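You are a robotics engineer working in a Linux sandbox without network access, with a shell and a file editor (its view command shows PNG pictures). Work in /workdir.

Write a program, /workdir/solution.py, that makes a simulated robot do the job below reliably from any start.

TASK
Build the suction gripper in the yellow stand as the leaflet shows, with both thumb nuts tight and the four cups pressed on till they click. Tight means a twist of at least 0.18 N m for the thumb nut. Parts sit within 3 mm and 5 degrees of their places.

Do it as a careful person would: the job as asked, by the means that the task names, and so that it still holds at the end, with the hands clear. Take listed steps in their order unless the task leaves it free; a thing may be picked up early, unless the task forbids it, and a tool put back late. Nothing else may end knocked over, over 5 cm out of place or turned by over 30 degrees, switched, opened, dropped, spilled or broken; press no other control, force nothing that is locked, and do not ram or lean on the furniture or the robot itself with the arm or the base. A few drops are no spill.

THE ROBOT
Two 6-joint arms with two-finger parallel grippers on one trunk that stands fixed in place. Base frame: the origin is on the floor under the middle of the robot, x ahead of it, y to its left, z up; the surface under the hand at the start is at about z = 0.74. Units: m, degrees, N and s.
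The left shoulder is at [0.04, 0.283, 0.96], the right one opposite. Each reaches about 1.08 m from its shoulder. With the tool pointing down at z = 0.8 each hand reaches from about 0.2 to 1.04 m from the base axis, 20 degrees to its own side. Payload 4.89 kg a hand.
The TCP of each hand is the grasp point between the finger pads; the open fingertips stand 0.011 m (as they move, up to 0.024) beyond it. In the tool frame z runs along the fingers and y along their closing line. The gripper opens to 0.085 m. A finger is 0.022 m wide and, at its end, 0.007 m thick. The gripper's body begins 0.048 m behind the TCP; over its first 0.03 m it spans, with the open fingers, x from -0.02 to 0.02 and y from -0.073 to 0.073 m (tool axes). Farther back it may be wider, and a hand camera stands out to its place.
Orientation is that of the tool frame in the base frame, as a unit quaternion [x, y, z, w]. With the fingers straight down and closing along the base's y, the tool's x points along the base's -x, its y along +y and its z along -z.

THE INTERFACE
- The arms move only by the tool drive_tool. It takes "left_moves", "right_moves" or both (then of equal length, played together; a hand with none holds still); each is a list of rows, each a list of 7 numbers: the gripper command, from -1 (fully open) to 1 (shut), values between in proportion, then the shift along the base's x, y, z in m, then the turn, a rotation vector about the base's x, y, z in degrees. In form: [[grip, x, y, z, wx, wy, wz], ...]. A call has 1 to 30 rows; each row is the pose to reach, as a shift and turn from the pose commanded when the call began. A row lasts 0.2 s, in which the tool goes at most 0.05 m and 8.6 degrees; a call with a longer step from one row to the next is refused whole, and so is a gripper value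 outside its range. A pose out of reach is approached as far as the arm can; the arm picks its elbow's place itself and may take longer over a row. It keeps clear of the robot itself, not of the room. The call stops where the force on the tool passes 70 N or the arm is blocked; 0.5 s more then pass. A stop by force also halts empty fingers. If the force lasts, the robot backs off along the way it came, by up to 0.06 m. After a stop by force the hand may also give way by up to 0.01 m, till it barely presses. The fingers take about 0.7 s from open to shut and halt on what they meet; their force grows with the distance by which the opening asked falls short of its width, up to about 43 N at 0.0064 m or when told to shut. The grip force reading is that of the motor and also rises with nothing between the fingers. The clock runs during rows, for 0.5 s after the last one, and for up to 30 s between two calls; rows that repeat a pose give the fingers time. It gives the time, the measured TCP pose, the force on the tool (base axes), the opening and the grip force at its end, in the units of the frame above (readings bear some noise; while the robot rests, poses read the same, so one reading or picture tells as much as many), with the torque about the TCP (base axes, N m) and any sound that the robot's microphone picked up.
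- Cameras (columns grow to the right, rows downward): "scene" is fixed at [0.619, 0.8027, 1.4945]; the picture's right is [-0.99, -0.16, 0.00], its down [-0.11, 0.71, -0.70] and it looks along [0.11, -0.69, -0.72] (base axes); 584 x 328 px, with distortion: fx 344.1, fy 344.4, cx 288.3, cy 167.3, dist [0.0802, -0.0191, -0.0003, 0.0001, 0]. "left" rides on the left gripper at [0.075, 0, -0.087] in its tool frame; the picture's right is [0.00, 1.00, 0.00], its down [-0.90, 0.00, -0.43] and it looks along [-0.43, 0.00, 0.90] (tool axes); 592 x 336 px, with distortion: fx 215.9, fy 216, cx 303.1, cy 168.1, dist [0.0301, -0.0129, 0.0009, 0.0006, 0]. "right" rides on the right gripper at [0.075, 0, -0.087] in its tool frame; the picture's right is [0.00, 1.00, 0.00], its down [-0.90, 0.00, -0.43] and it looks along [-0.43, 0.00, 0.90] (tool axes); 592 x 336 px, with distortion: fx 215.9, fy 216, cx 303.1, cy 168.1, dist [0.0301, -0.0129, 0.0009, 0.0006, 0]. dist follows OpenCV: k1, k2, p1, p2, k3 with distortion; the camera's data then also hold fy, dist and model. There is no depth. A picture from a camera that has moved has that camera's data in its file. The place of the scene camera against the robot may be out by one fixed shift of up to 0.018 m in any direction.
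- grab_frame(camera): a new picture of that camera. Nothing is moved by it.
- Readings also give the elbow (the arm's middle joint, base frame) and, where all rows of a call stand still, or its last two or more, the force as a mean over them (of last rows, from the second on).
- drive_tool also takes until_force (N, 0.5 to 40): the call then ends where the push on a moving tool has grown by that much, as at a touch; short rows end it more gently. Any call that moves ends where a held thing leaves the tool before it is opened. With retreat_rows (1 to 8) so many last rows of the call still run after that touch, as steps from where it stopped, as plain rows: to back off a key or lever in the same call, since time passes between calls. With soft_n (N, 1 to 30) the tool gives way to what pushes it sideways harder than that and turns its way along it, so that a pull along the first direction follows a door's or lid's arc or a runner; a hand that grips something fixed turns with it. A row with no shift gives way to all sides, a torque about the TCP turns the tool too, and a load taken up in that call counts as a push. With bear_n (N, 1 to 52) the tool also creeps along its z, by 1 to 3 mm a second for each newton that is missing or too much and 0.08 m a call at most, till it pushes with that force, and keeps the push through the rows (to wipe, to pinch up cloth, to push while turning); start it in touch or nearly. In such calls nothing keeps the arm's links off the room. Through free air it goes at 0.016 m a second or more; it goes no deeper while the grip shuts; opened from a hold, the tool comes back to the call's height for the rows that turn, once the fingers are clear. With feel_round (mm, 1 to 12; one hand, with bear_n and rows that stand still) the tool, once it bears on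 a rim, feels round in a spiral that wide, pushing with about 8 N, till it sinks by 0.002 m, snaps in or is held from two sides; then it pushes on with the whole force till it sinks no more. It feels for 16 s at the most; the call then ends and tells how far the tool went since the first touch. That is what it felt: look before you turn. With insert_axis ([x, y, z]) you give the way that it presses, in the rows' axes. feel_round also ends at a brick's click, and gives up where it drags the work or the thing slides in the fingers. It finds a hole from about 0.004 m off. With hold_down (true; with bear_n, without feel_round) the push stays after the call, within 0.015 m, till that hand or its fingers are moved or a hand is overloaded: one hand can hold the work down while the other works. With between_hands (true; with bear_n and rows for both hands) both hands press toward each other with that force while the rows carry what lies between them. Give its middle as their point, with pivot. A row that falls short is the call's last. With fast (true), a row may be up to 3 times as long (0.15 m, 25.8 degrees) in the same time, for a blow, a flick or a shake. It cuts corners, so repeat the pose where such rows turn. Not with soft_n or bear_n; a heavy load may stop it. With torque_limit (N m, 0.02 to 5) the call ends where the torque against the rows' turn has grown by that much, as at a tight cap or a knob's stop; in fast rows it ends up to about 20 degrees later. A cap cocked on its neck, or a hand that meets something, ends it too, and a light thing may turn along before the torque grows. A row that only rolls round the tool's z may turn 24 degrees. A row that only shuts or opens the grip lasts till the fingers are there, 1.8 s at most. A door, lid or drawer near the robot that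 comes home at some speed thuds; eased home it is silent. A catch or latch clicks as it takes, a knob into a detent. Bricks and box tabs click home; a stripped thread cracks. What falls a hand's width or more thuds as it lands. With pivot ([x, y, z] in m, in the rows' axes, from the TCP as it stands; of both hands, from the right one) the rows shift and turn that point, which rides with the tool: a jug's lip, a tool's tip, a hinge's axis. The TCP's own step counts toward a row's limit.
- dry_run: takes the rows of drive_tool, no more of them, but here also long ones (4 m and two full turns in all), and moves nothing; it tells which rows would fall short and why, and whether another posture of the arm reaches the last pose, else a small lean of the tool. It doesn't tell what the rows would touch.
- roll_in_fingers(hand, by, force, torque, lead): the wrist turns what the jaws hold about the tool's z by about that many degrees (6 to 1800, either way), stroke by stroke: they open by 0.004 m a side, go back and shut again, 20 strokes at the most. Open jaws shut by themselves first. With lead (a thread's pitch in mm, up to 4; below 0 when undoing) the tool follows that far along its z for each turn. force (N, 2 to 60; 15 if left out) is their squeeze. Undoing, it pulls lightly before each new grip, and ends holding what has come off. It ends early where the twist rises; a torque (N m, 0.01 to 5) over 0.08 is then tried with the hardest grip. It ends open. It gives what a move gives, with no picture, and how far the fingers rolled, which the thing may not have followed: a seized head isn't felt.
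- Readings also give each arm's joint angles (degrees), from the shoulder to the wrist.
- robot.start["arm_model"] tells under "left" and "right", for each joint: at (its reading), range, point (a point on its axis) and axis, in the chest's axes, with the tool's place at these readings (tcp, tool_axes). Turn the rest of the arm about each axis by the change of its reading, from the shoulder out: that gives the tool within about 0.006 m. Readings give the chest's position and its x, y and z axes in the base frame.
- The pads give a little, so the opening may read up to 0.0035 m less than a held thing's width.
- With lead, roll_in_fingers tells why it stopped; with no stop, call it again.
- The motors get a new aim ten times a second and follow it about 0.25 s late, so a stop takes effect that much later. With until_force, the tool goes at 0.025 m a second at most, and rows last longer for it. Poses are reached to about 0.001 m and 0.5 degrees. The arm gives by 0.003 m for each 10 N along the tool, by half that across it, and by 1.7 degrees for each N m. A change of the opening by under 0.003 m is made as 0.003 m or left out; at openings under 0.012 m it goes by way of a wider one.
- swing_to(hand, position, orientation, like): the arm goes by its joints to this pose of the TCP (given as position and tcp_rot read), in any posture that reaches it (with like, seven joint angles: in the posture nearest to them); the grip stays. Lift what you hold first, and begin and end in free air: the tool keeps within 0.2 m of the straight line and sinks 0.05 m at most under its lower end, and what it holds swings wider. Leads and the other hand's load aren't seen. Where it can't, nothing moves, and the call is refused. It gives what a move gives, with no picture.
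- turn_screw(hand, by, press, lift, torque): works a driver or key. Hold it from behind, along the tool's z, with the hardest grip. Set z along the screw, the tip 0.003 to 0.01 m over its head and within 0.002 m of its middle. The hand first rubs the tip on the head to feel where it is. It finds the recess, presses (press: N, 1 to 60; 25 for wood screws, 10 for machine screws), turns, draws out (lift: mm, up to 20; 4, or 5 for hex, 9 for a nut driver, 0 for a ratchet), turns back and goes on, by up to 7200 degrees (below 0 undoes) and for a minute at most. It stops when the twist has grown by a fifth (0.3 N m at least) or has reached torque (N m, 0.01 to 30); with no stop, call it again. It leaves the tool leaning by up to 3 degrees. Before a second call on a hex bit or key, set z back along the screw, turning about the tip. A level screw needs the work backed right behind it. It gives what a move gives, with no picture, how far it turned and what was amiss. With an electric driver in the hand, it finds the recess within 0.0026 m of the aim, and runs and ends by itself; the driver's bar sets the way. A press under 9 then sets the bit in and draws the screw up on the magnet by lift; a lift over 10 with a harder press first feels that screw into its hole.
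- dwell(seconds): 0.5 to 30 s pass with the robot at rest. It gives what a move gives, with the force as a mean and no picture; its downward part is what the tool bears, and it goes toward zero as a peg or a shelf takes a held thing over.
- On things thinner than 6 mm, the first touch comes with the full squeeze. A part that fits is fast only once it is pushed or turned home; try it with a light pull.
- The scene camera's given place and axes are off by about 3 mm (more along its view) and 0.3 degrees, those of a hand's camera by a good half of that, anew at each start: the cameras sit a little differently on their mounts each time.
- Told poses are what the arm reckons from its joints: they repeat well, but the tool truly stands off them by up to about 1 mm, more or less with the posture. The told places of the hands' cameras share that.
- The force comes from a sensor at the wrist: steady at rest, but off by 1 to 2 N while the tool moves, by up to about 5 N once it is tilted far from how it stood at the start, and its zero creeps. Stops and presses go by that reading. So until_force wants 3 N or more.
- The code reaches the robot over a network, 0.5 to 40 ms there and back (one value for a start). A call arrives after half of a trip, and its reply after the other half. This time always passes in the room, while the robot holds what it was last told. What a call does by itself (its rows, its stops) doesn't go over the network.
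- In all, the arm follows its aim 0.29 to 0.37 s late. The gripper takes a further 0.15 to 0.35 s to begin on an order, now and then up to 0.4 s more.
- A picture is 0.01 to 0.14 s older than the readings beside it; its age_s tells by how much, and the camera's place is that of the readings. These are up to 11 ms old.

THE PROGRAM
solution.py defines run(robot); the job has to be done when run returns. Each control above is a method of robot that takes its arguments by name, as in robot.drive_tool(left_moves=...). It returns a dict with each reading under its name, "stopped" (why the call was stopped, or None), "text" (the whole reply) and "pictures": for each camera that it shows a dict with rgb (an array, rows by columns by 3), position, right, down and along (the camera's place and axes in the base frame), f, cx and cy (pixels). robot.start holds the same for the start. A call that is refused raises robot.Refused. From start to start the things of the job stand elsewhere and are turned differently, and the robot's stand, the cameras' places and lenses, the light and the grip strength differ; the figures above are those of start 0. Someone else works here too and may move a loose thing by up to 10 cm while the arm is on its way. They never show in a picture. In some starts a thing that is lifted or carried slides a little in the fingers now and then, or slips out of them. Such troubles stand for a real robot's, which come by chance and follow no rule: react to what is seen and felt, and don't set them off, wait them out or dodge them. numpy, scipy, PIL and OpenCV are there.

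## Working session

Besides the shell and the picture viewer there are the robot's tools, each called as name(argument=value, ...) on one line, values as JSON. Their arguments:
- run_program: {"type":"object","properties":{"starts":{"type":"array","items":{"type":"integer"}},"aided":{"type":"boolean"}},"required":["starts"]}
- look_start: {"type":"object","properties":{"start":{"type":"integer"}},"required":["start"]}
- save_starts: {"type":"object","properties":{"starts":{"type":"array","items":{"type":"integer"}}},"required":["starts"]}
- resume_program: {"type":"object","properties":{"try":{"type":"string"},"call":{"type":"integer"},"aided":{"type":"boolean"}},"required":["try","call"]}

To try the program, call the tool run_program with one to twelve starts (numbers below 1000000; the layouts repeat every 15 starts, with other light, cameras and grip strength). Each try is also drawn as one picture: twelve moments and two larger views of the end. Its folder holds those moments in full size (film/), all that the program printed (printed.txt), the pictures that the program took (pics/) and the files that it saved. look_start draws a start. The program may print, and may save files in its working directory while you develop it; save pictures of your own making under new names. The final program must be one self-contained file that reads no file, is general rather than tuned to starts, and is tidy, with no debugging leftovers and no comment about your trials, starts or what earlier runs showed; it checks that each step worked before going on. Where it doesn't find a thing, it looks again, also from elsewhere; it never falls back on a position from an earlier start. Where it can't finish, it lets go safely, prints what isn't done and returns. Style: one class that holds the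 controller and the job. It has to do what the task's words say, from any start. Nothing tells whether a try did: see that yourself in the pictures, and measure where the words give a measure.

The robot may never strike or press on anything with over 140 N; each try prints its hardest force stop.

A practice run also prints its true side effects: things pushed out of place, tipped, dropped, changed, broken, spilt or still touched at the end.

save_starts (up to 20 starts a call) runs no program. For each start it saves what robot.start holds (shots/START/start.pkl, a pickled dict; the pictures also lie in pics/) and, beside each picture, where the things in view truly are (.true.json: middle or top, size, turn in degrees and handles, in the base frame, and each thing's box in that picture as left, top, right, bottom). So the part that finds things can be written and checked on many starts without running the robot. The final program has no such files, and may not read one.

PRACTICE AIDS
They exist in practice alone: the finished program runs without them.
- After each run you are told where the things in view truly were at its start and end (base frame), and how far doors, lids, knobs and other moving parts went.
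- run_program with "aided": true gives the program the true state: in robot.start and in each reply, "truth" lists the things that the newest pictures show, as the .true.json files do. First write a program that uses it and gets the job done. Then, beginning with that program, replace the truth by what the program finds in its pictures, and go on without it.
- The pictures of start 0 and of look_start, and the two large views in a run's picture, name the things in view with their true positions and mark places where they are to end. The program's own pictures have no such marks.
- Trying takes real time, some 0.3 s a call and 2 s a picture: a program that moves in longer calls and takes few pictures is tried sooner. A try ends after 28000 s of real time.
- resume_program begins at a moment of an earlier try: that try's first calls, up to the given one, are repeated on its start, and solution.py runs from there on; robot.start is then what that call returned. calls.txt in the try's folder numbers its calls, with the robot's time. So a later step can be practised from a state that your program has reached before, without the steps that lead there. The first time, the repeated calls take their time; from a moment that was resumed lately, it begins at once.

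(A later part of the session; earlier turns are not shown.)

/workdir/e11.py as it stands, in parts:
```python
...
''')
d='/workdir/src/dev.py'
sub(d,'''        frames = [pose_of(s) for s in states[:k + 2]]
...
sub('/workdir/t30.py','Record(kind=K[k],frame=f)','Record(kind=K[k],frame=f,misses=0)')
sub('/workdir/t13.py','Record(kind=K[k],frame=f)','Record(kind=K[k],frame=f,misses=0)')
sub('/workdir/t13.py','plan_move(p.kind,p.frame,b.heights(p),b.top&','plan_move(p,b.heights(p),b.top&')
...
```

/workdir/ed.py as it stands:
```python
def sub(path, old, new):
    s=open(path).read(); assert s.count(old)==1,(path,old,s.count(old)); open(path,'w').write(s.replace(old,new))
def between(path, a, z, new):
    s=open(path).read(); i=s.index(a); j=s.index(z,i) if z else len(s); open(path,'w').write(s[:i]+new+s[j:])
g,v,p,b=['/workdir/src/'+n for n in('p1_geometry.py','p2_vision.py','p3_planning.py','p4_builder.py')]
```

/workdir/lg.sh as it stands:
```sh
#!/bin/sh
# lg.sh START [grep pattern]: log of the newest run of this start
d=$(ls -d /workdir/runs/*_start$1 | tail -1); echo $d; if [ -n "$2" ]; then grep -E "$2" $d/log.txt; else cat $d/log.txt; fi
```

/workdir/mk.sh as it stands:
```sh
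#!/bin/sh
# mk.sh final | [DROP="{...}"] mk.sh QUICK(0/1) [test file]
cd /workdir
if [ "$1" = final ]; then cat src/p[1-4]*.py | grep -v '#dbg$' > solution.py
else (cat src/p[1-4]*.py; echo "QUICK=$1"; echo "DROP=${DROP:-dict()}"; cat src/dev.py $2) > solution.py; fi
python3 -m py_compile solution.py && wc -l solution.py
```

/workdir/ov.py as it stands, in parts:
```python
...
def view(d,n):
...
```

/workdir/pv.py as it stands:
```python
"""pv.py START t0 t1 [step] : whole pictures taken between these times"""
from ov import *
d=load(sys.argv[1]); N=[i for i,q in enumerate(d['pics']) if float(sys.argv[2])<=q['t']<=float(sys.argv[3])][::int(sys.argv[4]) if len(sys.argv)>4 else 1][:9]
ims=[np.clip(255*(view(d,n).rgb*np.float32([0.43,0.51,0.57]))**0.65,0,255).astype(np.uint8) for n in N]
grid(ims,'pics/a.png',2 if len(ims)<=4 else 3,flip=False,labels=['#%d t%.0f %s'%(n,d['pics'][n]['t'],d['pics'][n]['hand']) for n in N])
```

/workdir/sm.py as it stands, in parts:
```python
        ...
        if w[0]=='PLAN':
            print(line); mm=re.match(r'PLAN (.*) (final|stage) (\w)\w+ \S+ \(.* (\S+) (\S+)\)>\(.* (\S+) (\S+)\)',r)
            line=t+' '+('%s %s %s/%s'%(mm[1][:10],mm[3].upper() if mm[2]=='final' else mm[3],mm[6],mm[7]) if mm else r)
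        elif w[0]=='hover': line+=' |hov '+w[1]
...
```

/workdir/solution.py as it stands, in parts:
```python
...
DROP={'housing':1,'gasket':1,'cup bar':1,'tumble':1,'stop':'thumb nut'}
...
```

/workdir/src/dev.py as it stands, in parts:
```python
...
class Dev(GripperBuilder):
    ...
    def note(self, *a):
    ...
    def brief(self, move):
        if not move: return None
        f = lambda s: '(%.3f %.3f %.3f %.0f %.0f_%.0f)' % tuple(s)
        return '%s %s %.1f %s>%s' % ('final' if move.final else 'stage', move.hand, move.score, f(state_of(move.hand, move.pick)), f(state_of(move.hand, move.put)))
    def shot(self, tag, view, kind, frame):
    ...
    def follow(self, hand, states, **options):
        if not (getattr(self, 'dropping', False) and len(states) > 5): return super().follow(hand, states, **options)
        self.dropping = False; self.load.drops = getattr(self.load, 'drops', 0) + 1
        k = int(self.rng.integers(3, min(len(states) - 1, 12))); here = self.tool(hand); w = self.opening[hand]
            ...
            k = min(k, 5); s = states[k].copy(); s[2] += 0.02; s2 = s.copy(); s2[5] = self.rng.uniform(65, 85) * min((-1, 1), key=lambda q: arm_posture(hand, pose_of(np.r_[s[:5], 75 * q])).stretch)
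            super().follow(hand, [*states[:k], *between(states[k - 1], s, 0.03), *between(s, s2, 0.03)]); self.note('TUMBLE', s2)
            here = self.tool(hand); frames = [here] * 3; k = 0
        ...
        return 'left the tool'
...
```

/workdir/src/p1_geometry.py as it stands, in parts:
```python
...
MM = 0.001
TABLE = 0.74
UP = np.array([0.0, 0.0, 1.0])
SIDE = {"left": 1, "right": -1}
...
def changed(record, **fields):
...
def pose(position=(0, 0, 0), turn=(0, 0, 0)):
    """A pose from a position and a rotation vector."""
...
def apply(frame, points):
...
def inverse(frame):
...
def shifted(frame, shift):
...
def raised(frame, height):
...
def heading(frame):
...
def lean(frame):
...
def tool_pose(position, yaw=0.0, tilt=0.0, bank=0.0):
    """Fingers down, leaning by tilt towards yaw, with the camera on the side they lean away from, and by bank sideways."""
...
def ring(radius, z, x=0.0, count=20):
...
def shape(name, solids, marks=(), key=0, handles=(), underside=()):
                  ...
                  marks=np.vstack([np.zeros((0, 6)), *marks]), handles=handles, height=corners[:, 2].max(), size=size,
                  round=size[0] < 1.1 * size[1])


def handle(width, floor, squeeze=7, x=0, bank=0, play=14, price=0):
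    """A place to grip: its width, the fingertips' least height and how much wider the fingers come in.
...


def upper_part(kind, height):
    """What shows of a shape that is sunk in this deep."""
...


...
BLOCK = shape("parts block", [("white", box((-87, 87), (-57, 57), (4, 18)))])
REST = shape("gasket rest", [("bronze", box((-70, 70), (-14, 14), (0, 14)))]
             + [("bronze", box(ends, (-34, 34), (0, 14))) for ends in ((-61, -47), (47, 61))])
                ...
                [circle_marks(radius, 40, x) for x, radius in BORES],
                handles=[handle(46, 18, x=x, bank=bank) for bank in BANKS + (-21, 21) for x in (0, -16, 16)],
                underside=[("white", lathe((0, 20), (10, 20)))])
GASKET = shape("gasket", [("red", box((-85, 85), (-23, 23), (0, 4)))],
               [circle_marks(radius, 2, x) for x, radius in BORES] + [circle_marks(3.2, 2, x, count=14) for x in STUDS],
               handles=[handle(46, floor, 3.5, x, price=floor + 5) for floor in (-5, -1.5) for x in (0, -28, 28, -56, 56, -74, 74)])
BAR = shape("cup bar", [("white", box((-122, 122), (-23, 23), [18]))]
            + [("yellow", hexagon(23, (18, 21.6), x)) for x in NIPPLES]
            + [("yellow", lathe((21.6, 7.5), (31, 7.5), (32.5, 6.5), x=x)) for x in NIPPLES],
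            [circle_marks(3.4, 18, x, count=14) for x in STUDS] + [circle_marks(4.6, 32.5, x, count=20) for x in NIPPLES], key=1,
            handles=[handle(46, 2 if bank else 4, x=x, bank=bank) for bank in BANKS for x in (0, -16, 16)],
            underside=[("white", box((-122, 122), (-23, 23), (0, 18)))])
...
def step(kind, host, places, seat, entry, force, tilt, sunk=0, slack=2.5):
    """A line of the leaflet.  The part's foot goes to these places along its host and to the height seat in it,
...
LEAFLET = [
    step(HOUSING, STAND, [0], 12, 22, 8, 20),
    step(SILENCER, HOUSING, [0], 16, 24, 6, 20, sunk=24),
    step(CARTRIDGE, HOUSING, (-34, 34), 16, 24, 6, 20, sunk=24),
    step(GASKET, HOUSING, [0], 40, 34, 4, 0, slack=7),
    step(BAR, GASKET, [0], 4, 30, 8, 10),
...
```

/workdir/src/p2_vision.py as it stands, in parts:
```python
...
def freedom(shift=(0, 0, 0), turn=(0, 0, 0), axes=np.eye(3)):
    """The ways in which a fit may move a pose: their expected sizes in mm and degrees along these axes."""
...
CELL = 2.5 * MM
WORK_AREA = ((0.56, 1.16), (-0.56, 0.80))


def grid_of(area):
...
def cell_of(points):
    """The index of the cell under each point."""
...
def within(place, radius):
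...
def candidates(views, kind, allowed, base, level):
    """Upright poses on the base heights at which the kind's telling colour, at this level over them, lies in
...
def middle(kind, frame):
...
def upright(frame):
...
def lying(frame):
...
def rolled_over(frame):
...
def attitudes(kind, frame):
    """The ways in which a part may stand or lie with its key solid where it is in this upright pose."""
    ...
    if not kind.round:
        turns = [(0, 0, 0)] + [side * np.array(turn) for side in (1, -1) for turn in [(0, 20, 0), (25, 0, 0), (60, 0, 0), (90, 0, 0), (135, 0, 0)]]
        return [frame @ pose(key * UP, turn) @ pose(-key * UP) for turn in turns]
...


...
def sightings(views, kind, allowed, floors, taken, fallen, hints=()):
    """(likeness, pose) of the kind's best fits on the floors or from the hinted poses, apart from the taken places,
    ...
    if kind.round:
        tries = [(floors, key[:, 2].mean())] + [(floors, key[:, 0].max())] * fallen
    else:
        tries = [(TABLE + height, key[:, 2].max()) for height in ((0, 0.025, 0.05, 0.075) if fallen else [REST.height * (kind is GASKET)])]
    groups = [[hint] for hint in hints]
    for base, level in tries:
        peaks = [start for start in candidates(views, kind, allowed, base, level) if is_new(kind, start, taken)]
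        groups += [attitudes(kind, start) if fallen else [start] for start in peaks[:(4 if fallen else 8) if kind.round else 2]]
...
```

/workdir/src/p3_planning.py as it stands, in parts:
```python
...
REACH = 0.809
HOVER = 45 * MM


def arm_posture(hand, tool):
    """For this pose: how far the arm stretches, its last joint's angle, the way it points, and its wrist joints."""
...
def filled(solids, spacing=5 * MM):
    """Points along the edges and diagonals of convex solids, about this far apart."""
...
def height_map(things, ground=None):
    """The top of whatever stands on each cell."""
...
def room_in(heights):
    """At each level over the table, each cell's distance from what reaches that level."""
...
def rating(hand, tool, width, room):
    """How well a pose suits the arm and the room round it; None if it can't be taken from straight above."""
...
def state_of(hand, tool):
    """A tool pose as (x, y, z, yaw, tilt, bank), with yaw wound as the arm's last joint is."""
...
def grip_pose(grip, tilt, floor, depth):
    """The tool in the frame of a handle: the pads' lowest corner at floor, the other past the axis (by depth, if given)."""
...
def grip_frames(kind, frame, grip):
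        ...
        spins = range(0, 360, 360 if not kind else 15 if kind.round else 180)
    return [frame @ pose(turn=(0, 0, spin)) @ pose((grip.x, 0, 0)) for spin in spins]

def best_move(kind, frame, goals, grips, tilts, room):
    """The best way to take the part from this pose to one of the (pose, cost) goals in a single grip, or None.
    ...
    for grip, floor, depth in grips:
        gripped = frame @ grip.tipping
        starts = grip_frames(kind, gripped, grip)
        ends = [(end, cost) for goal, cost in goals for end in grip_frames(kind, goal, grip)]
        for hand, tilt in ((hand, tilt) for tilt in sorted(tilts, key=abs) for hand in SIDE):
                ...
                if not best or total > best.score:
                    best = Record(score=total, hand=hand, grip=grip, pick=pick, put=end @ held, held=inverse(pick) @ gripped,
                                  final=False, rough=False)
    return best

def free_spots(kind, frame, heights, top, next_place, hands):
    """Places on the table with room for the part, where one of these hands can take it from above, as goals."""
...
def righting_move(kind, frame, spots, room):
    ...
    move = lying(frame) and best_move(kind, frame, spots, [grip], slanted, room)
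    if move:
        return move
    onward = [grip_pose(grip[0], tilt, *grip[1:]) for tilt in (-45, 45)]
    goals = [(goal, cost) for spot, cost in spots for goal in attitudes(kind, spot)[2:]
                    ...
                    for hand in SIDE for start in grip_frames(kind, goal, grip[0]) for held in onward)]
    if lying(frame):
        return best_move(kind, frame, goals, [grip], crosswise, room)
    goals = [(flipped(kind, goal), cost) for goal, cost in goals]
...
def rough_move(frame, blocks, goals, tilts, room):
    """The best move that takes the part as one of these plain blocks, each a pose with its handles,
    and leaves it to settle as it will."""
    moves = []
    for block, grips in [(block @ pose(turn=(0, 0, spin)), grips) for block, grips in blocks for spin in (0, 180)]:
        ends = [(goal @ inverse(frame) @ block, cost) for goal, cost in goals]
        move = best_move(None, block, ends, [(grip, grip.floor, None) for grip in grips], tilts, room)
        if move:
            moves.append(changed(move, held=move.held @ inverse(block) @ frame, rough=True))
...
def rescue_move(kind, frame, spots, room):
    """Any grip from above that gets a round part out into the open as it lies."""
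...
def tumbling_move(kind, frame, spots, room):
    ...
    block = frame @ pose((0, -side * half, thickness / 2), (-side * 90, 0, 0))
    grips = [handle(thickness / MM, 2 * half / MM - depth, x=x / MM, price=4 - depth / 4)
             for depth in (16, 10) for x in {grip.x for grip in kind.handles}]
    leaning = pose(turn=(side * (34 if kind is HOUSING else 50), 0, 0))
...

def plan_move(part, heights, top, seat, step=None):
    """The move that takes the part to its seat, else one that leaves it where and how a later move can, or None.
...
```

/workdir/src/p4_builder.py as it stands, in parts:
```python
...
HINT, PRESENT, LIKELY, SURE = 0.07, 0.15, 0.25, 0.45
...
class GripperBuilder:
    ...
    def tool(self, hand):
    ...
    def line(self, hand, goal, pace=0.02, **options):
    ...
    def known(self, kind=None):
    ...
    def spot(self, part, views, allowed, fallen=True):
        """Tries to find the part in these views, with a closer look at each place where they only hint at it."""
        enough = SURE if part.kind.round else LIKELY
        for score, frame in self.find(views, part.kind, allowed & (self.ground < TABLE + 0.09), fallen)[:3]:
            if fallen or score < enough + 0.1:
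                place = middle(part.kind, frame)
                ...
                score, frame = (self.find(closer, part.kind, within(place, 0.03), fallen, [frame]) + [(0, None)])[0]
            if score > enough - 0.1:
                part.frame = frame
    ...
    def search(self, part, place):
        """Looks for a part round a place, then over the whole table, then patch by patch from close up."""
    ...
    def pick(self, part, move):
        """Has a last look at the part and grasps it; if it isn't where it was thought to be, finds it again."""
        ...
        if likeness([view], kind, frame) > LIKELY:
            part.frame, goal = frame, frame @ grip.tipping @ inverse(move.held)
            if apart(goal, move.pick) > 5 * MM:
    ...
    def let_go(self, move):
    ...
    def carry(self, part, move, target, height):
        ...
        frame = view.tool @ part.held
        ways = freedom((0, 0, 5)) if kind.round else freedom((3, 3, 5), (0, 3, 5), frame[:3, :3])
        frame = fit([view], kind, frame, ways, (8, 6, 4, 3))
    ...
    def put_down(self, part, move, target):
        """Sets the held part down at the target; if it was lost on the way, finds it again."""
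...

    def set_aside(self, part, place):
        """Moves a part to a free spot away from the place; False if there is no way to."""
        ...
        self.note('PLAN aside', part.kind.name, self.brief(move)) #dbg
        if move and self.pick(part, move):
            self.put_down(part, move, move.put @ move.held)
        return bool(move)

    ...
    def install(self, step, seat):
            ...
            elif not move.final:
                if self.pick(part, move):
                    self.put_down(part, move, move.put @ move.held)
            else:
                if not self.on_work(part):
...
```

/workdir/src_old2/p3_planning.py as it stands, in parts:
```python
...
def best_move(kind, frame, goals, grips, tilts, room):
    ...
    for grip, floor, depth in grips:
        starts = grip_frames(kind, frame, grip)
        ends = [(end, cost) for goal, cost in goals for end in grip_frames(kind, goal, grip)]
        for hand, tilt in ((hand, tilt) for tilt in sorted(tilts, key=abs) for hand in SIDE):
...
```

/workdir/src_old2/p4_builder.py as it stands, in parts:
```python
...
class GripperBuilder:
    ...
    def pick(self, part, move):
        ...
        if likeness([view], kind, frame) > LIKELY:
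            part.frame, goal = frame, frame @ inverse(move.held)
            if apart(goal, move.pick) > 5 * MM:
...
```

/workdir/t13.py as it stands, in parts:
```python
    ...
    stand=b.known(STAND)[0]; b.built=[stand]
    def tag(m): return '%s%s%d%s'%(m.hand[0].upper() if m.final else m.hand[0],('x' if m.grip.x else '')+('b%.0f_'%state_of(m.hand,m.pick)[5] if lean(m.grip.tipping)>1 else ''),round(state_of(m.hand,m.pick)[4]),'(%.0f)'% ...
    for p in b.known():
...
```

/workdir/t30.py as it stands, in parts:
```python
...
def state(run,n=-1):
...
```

View /workdir/pics/a.png

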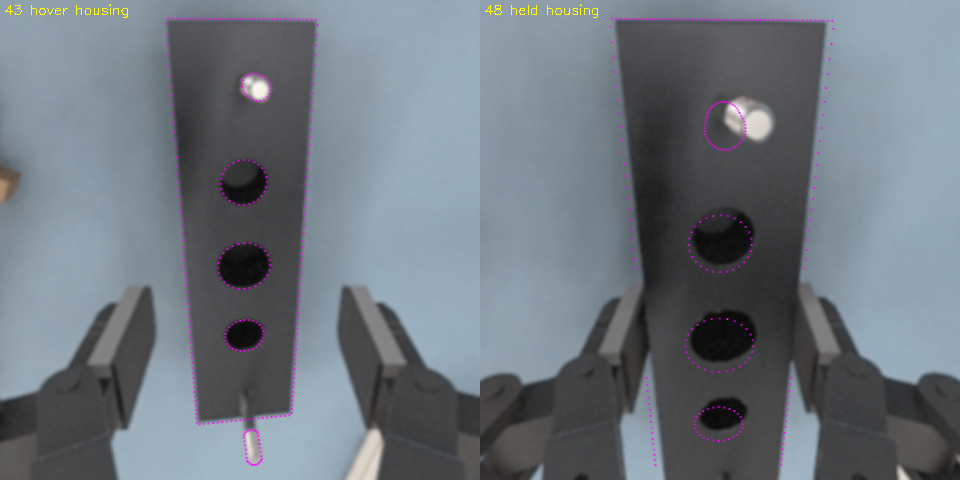

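```bash
cd /workdir && cat > e15.py <<'EOF'
from ed import *
between(g,'def handle(','def upper_part','''def handle(width, floor, squeeze=7, x=0, bank=0, top=0, play=14, price=0):
    """A place to grip: its width, the fingertips' least height and how much wider the fingers come in.
    Fingers that come in banked, for more reach, take one side with a fingertip and the other by its top edge."""
    side, slant = np.sign(bank), np.radians(abs(bank))
    across = width * np.cos(slant) + (top - floor) * np.sin(slant)
    stance = pose(MM * np.array([x, -side * width / 2, floor]), (bank, 0, 0)) @ pose(MM * np.array([0, side * across / 2, -floor]))
    return Record(width=across * MM, floor=floor * MM, squeeze=squeeze * MM, opening=(across + play) * MM,
                  release=(across + min(play, 8)) * MM, stance=stance, bank=bank, price=price + abs(bank) / 3 + abs(x) / 8)


''')
sub(g,'handle(46, 18, x=x, bank=bank)','handle(46, 13 if bank else 18, x=x, bank=bank, top=40)')
sub(g,'handle(46, 2 if bank else 4, x=x, bank=bank)','handle(46, 2 if bank else 4, x=x, bank=bank, top=18)')
sub(g,'''round=size[0] < 1.1 * size[1])''','''round=size[0] < 1.1 * size[1], slab=max(bodies, key=lambda body: np.ptp(body, axis=0).prod()))''')
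# vision: an overturned bar shows no nipples
sub(v,'''        tries = [(floors, key[:, 2].mean())] + [(floors, key[:, 0].max())] * fallen
    else:
        tries = [(TABLE + height, key[:, 2].max()) for height in ((0, 0.025, 0.05, 0.075) if fallen else [REST.height * (kind is GASKET)])]
''','''        tries = [(kind, floors, key[:, 2].mean())] + [(kind, floors, key[:, 0].max())] * fallen
    else:
        heights = (0, 0.025, 0.05, 0.075) if fallen else [REST.height * (kind is GASKET)]
        tries = [(kind, TABLE + height, key[:, 2].max()) for height in heights]
        tries += [(changed(kind, key=0), TABLE, kind.height)] * (fallen and kind is BAR)
''')
sub(v,'''    for base, level in tries:
        peaks = [start for start in candidates(views, kind, allowed''','''    for pattern, base, level in tries:
        peaks = [start for start in candidates(views, pattern, allowed''')
sub(v,'''for turn in [(0, 20, 0), (25, 0, 0), (60, 0, 0), (90, 0, 0), (135, 0, 0)]]''','''for turn in TUMBLES]''')
sub(v,'''WORK_AREA = ((0.56, 1.16), (-0.56, 0.80))
''','''WORK_AREA = ((0.56, 1.16), (-0.56, 0.80))
TUMBLES = [(0, 20, 0), (25, 0, 0), (60, 0, 0), (90, 0, 0), (135, 0, 0)]
''')
# planning
sub(p,'@ pose((grip.x, 0, 0)) for spin','@ grip.stance for spin')
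sub(p,'''        gripped = frame @ grip.tipping
        starts = grip_frames(kind, gripped, grip)
''','''        starts = grip_frames(kind, frame, grip)
''')
sub(p,'''held=inverse(pick) @ gripped,
                                  final=False, rough=False)''','''held=inverse(pick) @ frame,
                                  final=False, rough=False, drags=False)''')
sub(p,'''def free_spots(''','''def graspable(kind, frame, grips, tilts, room):
    """Whether a hand has ample room for one of these grips on the part in this pose."""
    return any((rating(hand, start @ grip_pose(grip, tilt, floor, depth), grip.opening, room) or 0) > 4
               for grip, floor, depth in grips for start in grip_frames(kind, frame, grip) for tilt in tilts for hand in SIDE)


def standing_grips(kind, frame, depths=(None,)):
    return [(grip, max(grip.floor, TABLE - frame[2, 3]), depth) for grip in kind.handles for depth in depths]


def free_spots(''')
between(p,'    onward = [grip_pose','    if lying(frame):\n        return best_move','''    goals = [(goal, cost) for spot, cost in spots for goal in attitudes(kind, spot)[2:] if graspable(kind, goal, [grip], (-45, 45), room)]
''')
sub(p,'''x=x / MM, price=4 - depth / 4)
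             for depth in (16, 10) for x in {grip.x for grip in kind.handles}]''','''x=x / MM, price=4 - depth / 4)
             for depth in (16, 10) for x in {grip.stance[0, 3] for grip in kind.handles}]''')
between(p,'def plan_move(',None,'''def dragging_move(kind, frame, top, room):
    """Drags a long part, taken wherever the fingers get at it, straight to where it can be grasped properly."""
    points, goals, blocks = apply(raised(frame, 2 * MM), filled(kind.bodies, 10 * MM)), [], []
    levels = np.clip((points[:, 2] - TABLE) / CELL, 0, len(room) - 1).astype(int)
    for way in ring(15, 0, count=18):
        touching = np.sum(room[(levels, *cell_of(points))] < 0)
        for count in range(1, 9):
            cells = cell_of(points + count * way)
            if np.sum(room[(levels, *cells)] < 0) > touching or not top[cells].all():
                break
            level = pose((*(middle(kind, frame) + count * way)[:2], TABLE), (0, 0, heading(frame)))
            if count > 1 and room[0][cells].min() > 0 and graspable(kind, level, standing_grips(kind, level), (0, -20, 20), room):
                goals.append((shifted(frame, count * way), count / 2 - 100 * min(room[0][cells].min(), 0.03)))
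    for x in np.linspace(-1, 1, 11) * (kind.size[0] - 9 * MM):
        section = apply(frame, kind.slab * (0, 1, 1) + (x, 0, 0))
        block = pose((*section.mean(axis=0)[:2], max(section[:, 2].min(), TABLE)), (0, 0, heading(frame)))
        width, height = np.ptp(section @ block[:3, 1:3], axis=0) / MM
        blocks.append((block, [handle(width, share * height, kind.handles[0].squeeze / MM, play=play, price=5 * share + (14 - play) / 4)
                               for share in (0, 0.3, 0.6) for play in (14, 6)]))
    move = rough_move(frame, blocks, sorted(goals, key=lambda goal: goal[1])[:8], range(-40, 41, 10), room)
    return move and changed(move, drags=True)


def plan_move(part, heights, top, seat, step=None):
    """The move that takes the part to its seat, else one that leaves it where and how a later move can, or None.
    A part that the fingers have missed twice is first taken roughly."""
    kind, frame, room, roughly = part.kind, part.frame, room_in(heights), part.misses % 3 == 2
    standing = upright(frame) if kind.round else not rolled_over(frame)
    if standing and step and not roughly:
        move = best_move(kind, frame, [(seat, 0)], standing_grips(kind, frame), range(-step.tilt, step.tilt + 1, 10), room)
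        if move:
            return changed(move, final=True)
    over_seat = tool_pose(seat[:3, 3] + (HOVER + kind.handles[0].floor + 27 * MM) * UP)
    hands = [hand for hand in SIDE if arm_posture(hand, over_seat).stretch < REACH] or list(SIDE)
    spots = free_spots(kind, frame, heights, top, seat, hands)
    if standing:
        grips = standing_grips(kind, pose(TABLE * UP), (None, 5 * MM) if kind.round else [None])
        move = best_move(kind, frame, spots, grips, range(-45, 46, 5), room)
    else:
        move = (righting_move if kind.round else tumbling_move)(kind, frame, spots, room)
    if roughly or not move:
        return (rescue_move(kind, frame, spots, room) if kind.round else dragging_move(kind, frame, top, room)) or move
    return move
''')
# builder
sub(b,'frame @ grip.tipping @ inverse(move.held)','frame @ inverse(move.held)')
sub(b,'freedom((3, 3, 5), (0, 3, 5), frame[:3, :3])','freedom((3, 3, 5), (move.grip.bank / 4, 3, 5), frame[:3, :3])')
sub(b,'''    def set_aside(''','''    def relocate(self, part, move):
        """Makes a move that doesn't end in the part's seat."""
        if not self.pick(part, move):
            return
        if move.drags:
            self.line(move.hand, shifted(self.tool(move.hand), (move.put - move.pick)[:3, 3] + 2 * MM * UP), 5 * MM, until_force=15)
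            place = middle(part.kind, self.tool(move.hand) @ part.held)
            self.let_go(move)
            self.search(part, place)
        else:
            self.put_down(part, move, move.put @ move.held)

    def set_aside(''')
sub(b,'''        if move and self.pick(part, move):
            self.put_down(part, move, move.put @ move.held)
''','''        if move:
            self.relocate(part, move)
''')
sub(b,'''                if self.pick(part, move):
                    self.put_down(part, move, move.put @ move.held)
''','''                self.relocate(part, move)
''')
sub(b,'''        enough = SURE if part.kind.round else LIKELY
''','')
sub(b,'score < enough + 0.1','score < SURE + 0.1')
sub(b,'score > enough - 0.1','score > SURE - 0.1')
sub('/workdir/src/dev.py',"'final' if move.final else 'stage'","'final' if move.final else 'drag' if move.drags else 'rough' if move.rough else 'stage'")
sub('/workdir/sm.py',"(final|stage)","(final|stage|drag|rough)")
sub('/workdir/sm.py',"else mm[3],mm[6]","else mm[3] if mm[2]=='stage' else mm[2].upper()+' '+mm[3],mm[6]")
sub('/workdir/t13.py',"('x' if m.grip.x else '')","('x' if m.grip.stance[0,3] else '')")
sub('/workdir/t13.py',"lean(m.grip.tipping)>1","m.grip.bank")
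EOF
python3 e15.py && cat > t35.py <<'EOF'
from t30 import *
import time
for run,kind,st,f in (('runs/025_start13',BAR,4,None),('runs/025_start4',GASKET,3,None),('runs/023_start4',GASKET,3,pose((1.008,0.215,TABLE),(0,0,48)))):
    d,b=state(run); p=[t for t in b.things if t.kind is kind][0]
    if f is None:
        vs=[view(d,n) for n in (-2,-1)]; c=np.mean([v.tool[:3,3] for v in vs],axis=0)
        f=sightings(vs,kind,within(c,0.15),height_map(b.known()),[],True)[0][1]
    p.frame=f; st=LEAFLET[st]; t=time.time(); m=plan_move(p,b.heights(p),b.top,b.known(st.host)[0].frame@st.seats[0],st)
    print(run,middle(kind,f).round(3),'%.1fs'%(time.time()-t),m and (m.hand,m.final,m.rough,m.drags,round(m.score,1),state_of(m.hand,m.pick).round(3).tolist(),state_of(m.hand,m.put).round(3).tolist()))
EOF
python3 t35.py; python3 t13.py 2 12 13; python3 t33.py runs/025_start9 335 345 "cup bar" "(0.704,0.003,0.757)"
```

```text
runs/025_start13 [0.931 0.078 0.756] 1.3s ('right', False, True, True, np.float64(15.9), [0.919, -0.039, 0.764, 84.373, 30.0, 0.0], [0.943, -0.02, 0.764, 84.373, 30.0, 0.0])
runs/025_start4 [0.927 0.235 0.765] 0.7s ('left', False, True, True, np.float64(19.8), [0.888, 0.189, 0.772, 50.005, 0.0, 0.0], [0.881, 0.234, 0.772, 50.005, 0.0, 0.0])
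runs/023_start4 [1.008 0.215 0.742] 0.6s None
2 2s |hous Lb7_-10 |sile l35 L0 |cart R10 R0 |gask L0 |cup  L0 |thum L0 R0 |stra L-20 L0 R0 R20 |cup L0 L0 R0 R0
12 2s clear l0 |hous Lb7_0 |sile R0 |cart r25 L0 R20 |gask L0 |cup  L0 |thum L0 R0 |stra L0 L10 R0 R20 |cup l35 L0 L0 R0 R0
13 1s |hous L0 |sile L0 |cart R20 R20 |gask L0 |cup  Lb14_0 |thum L0 L0 |stra L0 L0 R20 R0 |cup L0 L0 L0 R20
13.3s [(np.float64(0.44), [0.703, 0.004, 0.757], 113, 137), (np.float64(0.17), [0.785, 0.012, 0.802], 91, 44), (np.float64(0.16), [0.788, 0.012, 0.799], 87, 44)]
```

View /workdir/pics/a.png

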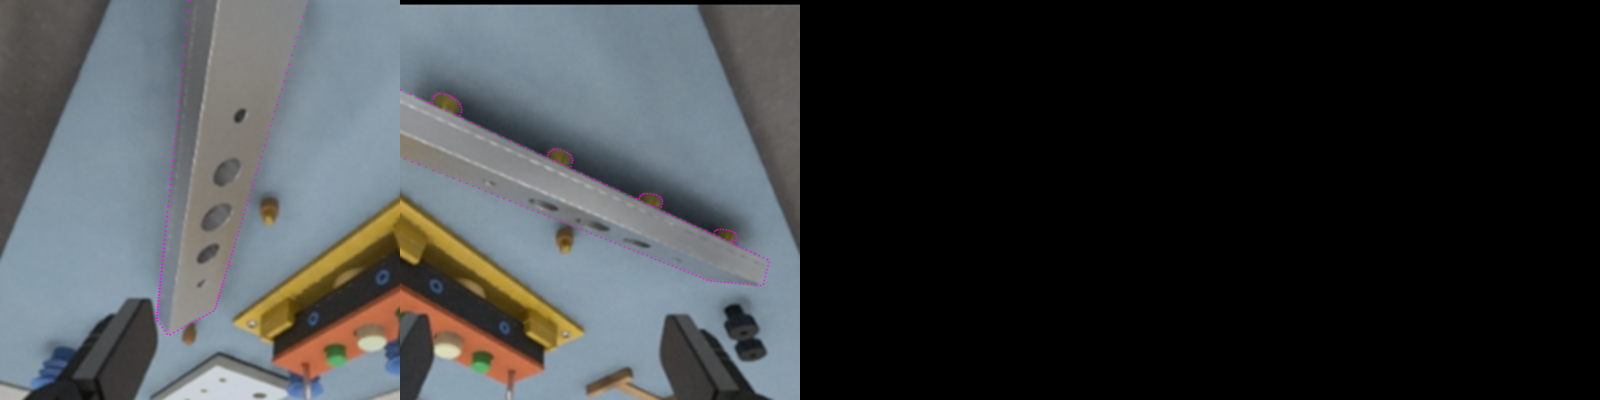

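```bash
cd /workdir && python3 - <<'EOF'
from ed import *
sub('/workdir/src/dev.py',"self.note('TUMBLE', s2)","self.note('TUMBLE', s2); self.bumps = 0")
EOF
cat > sm2.sh <<'EOF'
#!/bin/sh
# sm2.sh START...: only the lines with something unusual
cd /workdir; python3 sm.py "$@" | sed 's/|TUMBLE [^|]*|INDUCED[^|]*|LOST[^|]*/|TUMB /; s/|INDUCED[^|]*|LOST[^|]*/|DROP /; s/|SEARCH[^|]*//g; s/|si [^|]*//; s/STOPPED[^|]*left the tool[^|]*|LOST[^|]*/SLIP /; s/ *|/|/g; s/spotted [a-z ]*/@/g; s/put down/pd/g; s#/workdir/runs/##' | grep -E "_start|TUMB|DROP|SLIP|LOST|@|None|ROUGH|DRAG|NO|STOP|BLOCK|Trace|Error| [lr] " | cut -c1-${W:-230} | head -${N:-45}
EOF
chmod +x sm2.sh; DROP="{'housing':1,'gasket':1,'cup bar':1,'tumble':1,'stop':'thumb nut'}" ./mk.sh 1
```

```text
1463 solution.py
```

run_program(starts=[13,4,9])

```text
start 13: the program ran to its end; ended at 377 s after 197 calls; force stops 0; side effects: none; picture: runs/026_start13/film.png
truly, at the start (base frame, m): ejector housing middle [0.701, 0.261, 0.777], turned 97.0 degrees; ejector cartridge middle [1.002, -0.273, 0.759], turned 1.0 degrees; ejector cartridge middle [0.948, -0.286, 0.759], turned 62.0 degrees; silencer middle [0.73, 0.066, 0.759], turned 125.0 degrees; gasket middle [0.845, 0.346, 0.756], turned -78.0 degrees; cup bar middle [0.961, 0.07, 0.756], turned -101.0 degrees; bronze strainer middle [0.747, -0.005, 0.75], turned 153.0 degrees; bronze strainer middle [0.799, -0.059, 0.75], turned 123.0 degrees; bronze strainer middle [0.813, -0.268, 0.75], turned 7.0 degrees; bronze strainer middle [0.861, -0.293, 0.75], turned 110.0 degrees; thumb nut middle [0.717, 0.387, 0.753], turned -86.0 degrees; thumb nut middle [0.854, 0.486, 0.753], turned 123.0 degrees; bellows cup middle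 [0.671, 0.115, 0.76], turned -132.0 degrees; bellows cup middle [0.664, -0.071, 0.76], turned 90.0 degrees; bellows cup middle [0.734, -0.063, 0.76], turned 64.0 degrees; bellows cup middle [0.994, -0.21, 0.76], turned -79.0 degrees
truly, at the end (base frame, m): ejector housing middle [0.85, 0.11, 0.789], turned 90.0 degrees; gasket middle [0.85, 0.111, 0.794], turned -90.0 degrees; cup bar middle [0.85, 0.111, 0.812], turned -90.0 degrees; bronze strainer middle [0.747, -0.005, 0.75], turned 153.0 degrees; bronze strainer middle [0.799, -0.059, 0.75], turned 123.0 degrees; bronze strainer middle [0.813, -0.268, 0.75], turned 7.0 degrees; bronze strainer middle [0.861, -0.293, 0.75], turned 110.0 degrees; thumb nut middle [0.717, 0.387, 0.753], turned -86.0 degrees; thumb nut middle [0.854, 0.486, 0.753], turned 123.0 degrees; bellows cup middle [0.671, 0.115, 0.76], turned -132.0 degrees; bellows cup middle [0.664, -0.071, 0.76], turned 90.0 degrees; bellows cup middle [0.734, -0.063, 0.76], turned 64.0 degrees; bellows cup middle [0.994, -0.21, 0.76], turned -79.0 degrees; orange plug middle [0.695, 0.702, 0.747], turned 171.0 degrees; gasket rest middle [0.844, 0.345, 0.747], turned -78.0 degrees; black plug middle [0.765, 0.697, 0.747], turned 171.0 degrees
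Stopped: dev stop
Not done: 2 x thumb nut
Not done: 4 x strainer
Not done: 4 x cup

start 4: the program ran to its end; ended at 426 s after 225 calls; force stops 0; side effects: none; picture: runs/026_start4/film.png
truly, at the start (base frame, m): ejector housing middle [0.961, 0.437, 0.777], turned 41.0 degrees; ejector cartridge middle [0.959, 0.08, 0.759], turned 87.0 degrees; ejector cartridge middle [0.787, -0.281, 0.759], turned -19.0 degrees; silencer middle [0.652, -0.07, 0.759], turned -143.0 degrees; gasket middle [0.815, 0.325, 0.756], turned -90.0 degrees; cup bar middle [0.739, 0.114, 0.756], turned -83.0 degrees; bronze strainer middle [0.722, -0.319, 0.75], turned -126.0 degrees; bronze strainer middle [0.688, -0.262, 0.75], turned 158.0 degrees; bronze strainer middle [0.724, -0.182, 0.75], turned -100.0 degrees; bronze strainer middle [0.826, -0.352, 0.75], turned -160.0 degrees; thumb nut middle [0.938, 0.2, 0.753], turned 59.0 degrees; thumb nut middle [0.689, 0.34, 0.753], turned 132.0 degrees; bellows cup middle [0.912, 0.097, 0.76], turned -94.0 degrees; bellows cup middle [0.861, -0.09, 0.76], turned -15.0 degrees; bellows cup middle [0.67, -0.182, 0.76], turned 40.0 degrees; bellows cup middle [0.791, -0.128, 0.76], turned 16.0 degrees
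truly, at the end (base frame, m): ejector housing middle [0.851, 0.059, 0.789], turned -90.0 degrees; gasket middle [0.851, 0.059, 0.794], turned -90.0 degrees; cup bar middle [0.851, 0.059, 0.812], turned -90.0 degrees; bronze strainer middle [0.722, -0.319, 0.75], turned -126.0 degrees; bronze strainer middle [0.688, -0.262, 0.75], turned 158.0 degrees; bronze strainer middle [0.724, -0.182, 0.75], turned -100.0 degrees; bronze strainer middle [0.826, -0.352, 0.75], turned -160.0 degrees; thumb nut middle [0.942, 0.2, 0.753], turned 62.0 degrees; thumb nut middle [0.689, 0.34, 0.753], turned 132.0 degrees; bellows cup middle [0.912, 0.097, 0.76], turned -94.0 degrees; bellows cup middle [0.861, -0.09, 0.76], turned -15.0 degrees; bellows cup middle [0.67, -0.182, 0.76], turned 40.0 degrees; bellows cup middle [0.791, -0.128, 0.76], turned 16.0 degrees; orange plug middle [0.695, 0.652, 0.747], turned 171.0 degrees; gasket rest middle [0.816, 0.325, 0.747], turned -90.0 degrees; black plug middle [0.765, 0.647, 0.747], turned 171.0 degrees
Stopped: dev stop
Not done: 2 x thumb nut
Not done: 4 x strainer
Not done: 4 x cup

start 9: the program ran to its end; ended at 954 s after 450 calls; force stops 0; side effects: none; picture: runs/026_start9/film.png
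truly, at the start (base frame, m): ejector housing middle [0.998, 0.337, 0.777], turned -166.0 degrees; ejector cartridge middle [0.97, -0.099, 0.759], turned -154.0 degrees; ejector cartridge middle [0.731, -0.133, 0.759], turned -20.0 degrees; silencer middle [0.786, -0.303, 0.759], turned -110.0 degrees; gasket middle [0.844, 0.297, 0.756], turned -78.0 degrees; cup bar middle [0.668, 0.021, 0.756], turned -94.0 degrees; bronze strainer middle [0.774, 0.013, 0.75], turned -146.0 degrees; bronze strainer middle [0.873, -0.394, 0.75], turned 131.0 degrees; bronze strainer middle [0.993, -0.32, 0.75], turned -87.0 degrees; bronze strainer middle [0.783, -0.151, 0.75], turned 151.0 degrees; thumb nut middle [0.687, 0.244, 0.753], turned -171.0 degrees; thumb nut middle [0.681, 0.197, 0.753], turned -6.0 degrees; bellows cup middle [0.914, -0.127, 0.76], turned 29.0 degrees; bellows cup middle [0.73, -0.224, 0.76], turned -10.0 degrees; bellows cup middle [0.947, -0.023, 0.76], turned 77.0 degrees; bellows cup middle [0.707, -0.294, 0.76], turned 23.0 degrees
truly, at the end (base frame, m): ejector housing middle [0.85, 0.009, 0.789], turned 90.0 degrees; ejector cartridge middle [0.85, 0.043, 0.787], turned -79.0 degrees; ejector cartridge middle [0.85, -0.025, 0.787], turned 55.0 degrees; silencer middle [0.85, 0.01, 0.787], turned -95.0 degrees; gasket middle [0.81, 0.045, 0.761], turned -87.0 degrees; cup bar middle [0.668, 0.021, 0.756], turned -94.0 degrees; bronze strainer middle [0.774, 0.013, 0.75], turned -146.0 degrees; bronze strainer middle [0.873, -0.394, 0.75], turned 131.0 degrees; bronze strainer middle [0.993, -0.32, 0.75], turned -87.0 degrees; bronze strainer middle [0.783, -0.151, 0.75], turned 151.0 degrees; thumb nut middle [0.687, 0.244, 0.753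], turned -171.0 degrees; thumb nut middle [0.681, 0.197, 0.753], turned -6.0 degrees; bellows cup middle [0.914, -0.127, 0.76], turned 29.0 degrees; bellows cup middle [0.73, -0.224, 0.76], turned -10.0 degrees; bellows cup middle [0.947, -0.023, 0.76], turned 77.0 degrees; bellows cup middle [0.707, -0.294, 0.76], turned 23.0 degrees
Stopped: the gasket won't go home
Not done: 1 x gasket
Not done: 1 x cup bar
Not done: 2 x thumb nut
Not done: 4 x strainer
Not done: 4 x cup
```

```bash
cd /workdir && ./sm2.sh 13 4 9
```

```text
026_start13
38 housing L -90/0_0|hov 0.69|STOPPED  5 (left hand): the held thing left the tool; the commanded po|TUMB|@0.67 [0.725 0.249 0.777] 0.00
205 gasket L -90/0_0|hov 0.79|TUMB|@0.85 [0.848 0.290 0.756] 0.00
283 cup bar L 90/0_-14|hov 0.69|TUMB|@0.63 [0.971 0.076 0.756] 0.00
026_start4
38 housing L -90/20_0|hov 0.81|STOPPED  19 (left hand): the arm was blocked; the commanded pose is no|TUMB|@0.68 [0.936 0.319 0.777] 0.00
212 gasket L -90/0_0|hov 0.69|TUMB|@0.75 [0.922 0.219 0.762] 40.2
258 gasket l 78/10_0|hov 0.74|ih 0.81 [-0.2 0.5 -1.3] [1.0 -0.2 0.2]|pd [0.6 0.5 0.1]
309 cup bar L -90/0_0|hov 0.65|TUMB|@0.64 [0.765 0.109 0.756] 0.00
026_start9
|@0.69 [0.687 0.244 0.754] 0.00|@0.68 [0.993 -0.320 0.751] 0.00
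66 housing L -90/20_0|hov 0.64|TUMB|@0.56 [0.960 0.273 0.777] 0.00
236 gasket L -90/0_0|hov 0.78|TUMB|@0.77 [0.798 0.201 0.752] 24.31
283 gasket DRAG l -90/0_-0|hov 0.82|@0.77 [0.753 0.201 0.742] 0.00
318 gasket L -90/0_0|hov 0.82|SLIP|sits 0.00 [0.1 -0.2 32.9]|sits 0.00 [-0.1 -0.5 0.2]|@0.78 [0.810 0.045 0.760] 57.18
365 gasket DRAG l -88/-10_0|hov 0.58|@0.78 [0.810 0.045 0.761] 57.16
400 gasket DRAG l -88/-10_0|hov 0.59|@0.78 [0.810 0.044 0.761] 57.5
433 gasket DRAG l -88/-10_-0|hov 0.65|@0.78 [0.810 0.045 0.761] 57.23
468 gasket DRAG l -88/-10_-0|hov 0.62|@0.78 [0.810 0.045 0.760] 57.09
501 gasket DRAG l -88/-10_-0|hov 0.57|@0.78 [0.810 0.045 0.760] 57.26
536 gasket DRAG l -88/-10_0|hov 0.62|@0.77 [0.810 0.045 0.760] 57.11
572 gasket DRAG l -88/-10_0|hov 0.59|@0.76 [0.810 0.045 0.760] 56.77
606 gasket DRAG l -88/-10_0|hov 0.56|@0.76 [0.810 0.045 0.761] 56.79
641 gasket DRAG l -88/-10_0|hov 0.61|@0.77 [0.810 0.045 0.761] 57
676 gasket DRAG l -88/-10_-0|hov 0.60|@0.77 [0.810 0.045 0.761] 56.98
711 gasket DRAG l -88/-10_0|hov 0.56|@0.76 [0.810 0.045 0.761] 57.03
746 gasket DRAG l -88/-10_0|hov 0.59|@0.77 [0.810 0.045 0.761] 57.03
782 gasket DRAG l -88/-10_0|hov 0.58|@0.77 [0.810 0.045 0.761] 56.87
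817 gasket DRAG l -88/-10_0|hov 0.60|@0.77 [0.810 0.045 0.760] 56.99
851 gasket DRAG l -88/-10_-0|hov 0.59|@0.78 [0.810 0.045 0.761] 57.11
883 gasket DRAG l -88/-10_0|hov 0.64|@0.75 [0.810 0.045 0.761] 56.48
915 gasket DRAG l -88/-10_-0|hov 0.50|@0.76 [0.810 0.045 0.761] 57.18
```

```bash
cd /workdir && ./lg.sh 9 | awk '$1>=318 && $1<=402' | grep -v found | cut -c1-150; python3 pv.py 9 360 385; grep -c "" runs/026_start9/calls.txt; awk '$2>=366 && $2<=385' runs/026_start9/calls.txt | tr '\n' ';'
```

```text
  318 spotted gasket 0.77 [0.753 0.201 0.742] 0.00
  318 PLAN gasket final left 18.6 (0.753 0.201 0.762 -92 0_0)>(0.850 0.010 0.814 -90 0_0)
  325 sight 0.63 [-0.3 -0.1 -0.1] [-0.0 -0.0 0.0]
  328 hover 0.82 [0.1 -0.2] 0.10
  333 grip 46.1 8.90 [0.1 -0.0 -0.1]
  333 held 0.79 [-0.3 -0.0 -0.1]
  336 STOPPED  12 (left hand): the held thing left the tool; the commanded pose is now the [0.850 0.010 0.869] (-0.40 1.10 0.00)
  336 LOST gasket 42.3 False
  338 sits 0.00 [0.1 -0.2 32.9]
  345 sits 0.00 [-0.1 -0.5 0.2]
  345 SEARCH gasket [0.850 0.009 0.740]
  365 spotted gasket 0.78 [0.810 0.045 0.760] 57.18
  365 PLAN gasket drag left 11.5 (0.808 0.119 0.790 -88 -10_0)>(0.754 0.211 0.790 -88 -10_0)
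  374 hover 0.58 [-0.3 -0.2] 0.03
  379 grip 25.2 0.10 [0.2 -0.1 0.0]
  382 SEARCH gasket [0.809 0.045 0.740]
  400 spotted gasket 0.78 [0.810 0.045 0.761] 57.16
  400 PLAN gasket drag left 11.5 (0.808 0.119 0.790 -88 -10_0)>(0.754 0.211 0.790 -88 -10_0)
450
195 373.9 s drive_tool;196 373.9 s grab_frame;197 375.1 s drive_tool;198 377.6 s drive_tool;199 378.9 s drive_tool;200 380.4 s drive_tool;201 381.9 s drive_tool;
```

View /workdir/pics/a.png

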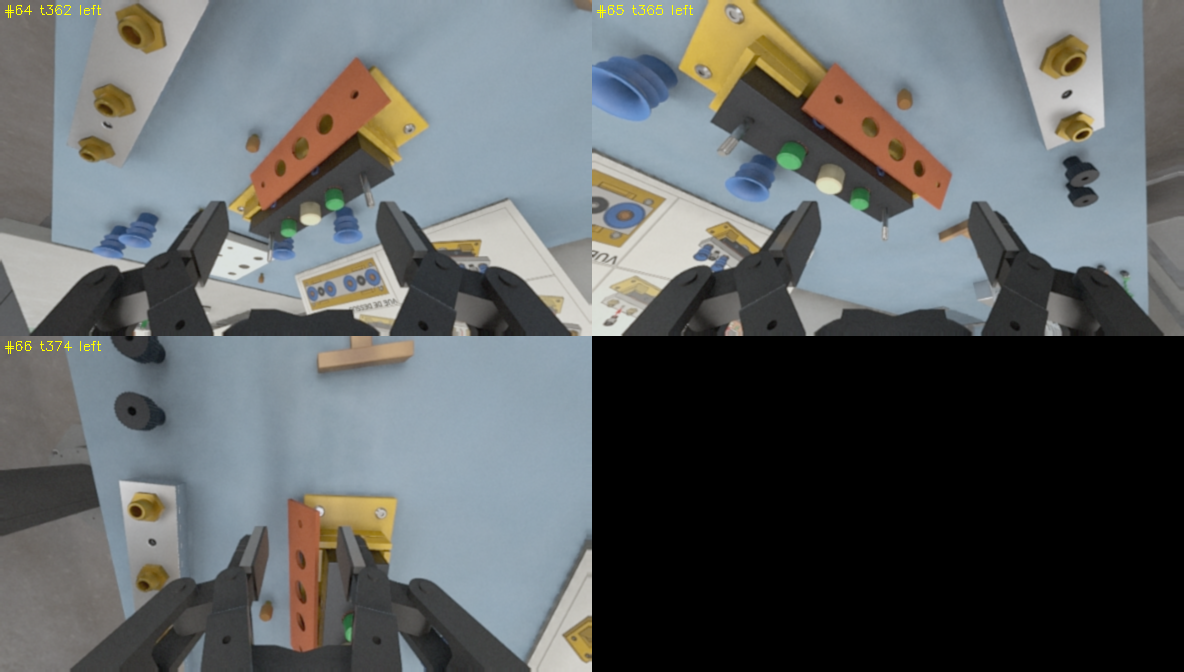

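```bash
cd /workdir && cat > e16.py <<'EOF'
from ed import *
sub(p,'''        width, height = np.ptp(section @ block[:3, 1:3], axis=0) / MM
        blocks.append((block, [handle(width, share * height, kind.handles[0].squeeze / MM, play=play, price=5 * share + (14 - play) / 4)
''','''        width, height = np.ptp(section @ block[:3, 1:3], axis=0) / MM
        height, squeeze = (height, width - thickness + 7) if rolled_over(frame) else (thickness * frame[2, 2], kind.handles[0].squeeze / MM)
        blocks.append((block, [handle(width, share * height, squeeze, play=play, price=5 * share + (14 - play) / 4)
''')
sub(p,'''    levels = np.clip((points[:, 2] - TABLE) / CELL, 0, len(room) - 1).astype(int)
''','''    levels, thickness = np.clip((points[:, 2] - TABLE) / CELL, 0, len(room) - 1).astype(int), np.ptp(kind.slab[:, 2]) / MM
''')
sub(p,'''    and leaves it to settle as it will."""
    moves = []
''','''    and leaves it to settle as it will.  The prices vary a little, so that a grip that has failed isn't just repeated."""
    moves, extras = [], DICE.uniform(0, 5, len(blocks[0][1]))
''')
sub(p,'''        move = best_move(None, block, ends, [(grip, grip.floor, None) for grip in grips], tilts, room)
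''','''        grips = [(changed(grip, price=grip.price + extra), grip.floor, None) for grip, extra in zip(grips, extras)]
        move = best_move(None, block, ends, grips, tilts, room)
''')
sub(p,'''HOVER = 45 * MM
''','''HOVER = 45 * MM
DICE = np.random.default_rng(0)
''')
EOF
python3 e16.py; python3 t35.py | cut -c1-200; DROP="{'all':0.6,'tumble':0}" ./mk.sh 1
```

```text
runs/025_start13 [0.931 0.078 0.756] 1.0s ('right', False, True, True, np.float64(14.5), [0.919, -0.039, 0.77, 84.373, 30.0, 0.0], [0.943, -0.02, 0.77, 84.373, 30.0, 0.0])
runs/025_start4 [0.927 0.235 0.765] 0.5s ('left', False, True, True, np.float64(19.6), [0.888, 0.189, 0.773, 50.005, 0.0, 0.0], [0.881, 0.234, 0.773, 50.005, 0.0, 0.0])
runs/023_start4 [1.008 0.215 0.742] 0.4s None
1466 solution.py
```

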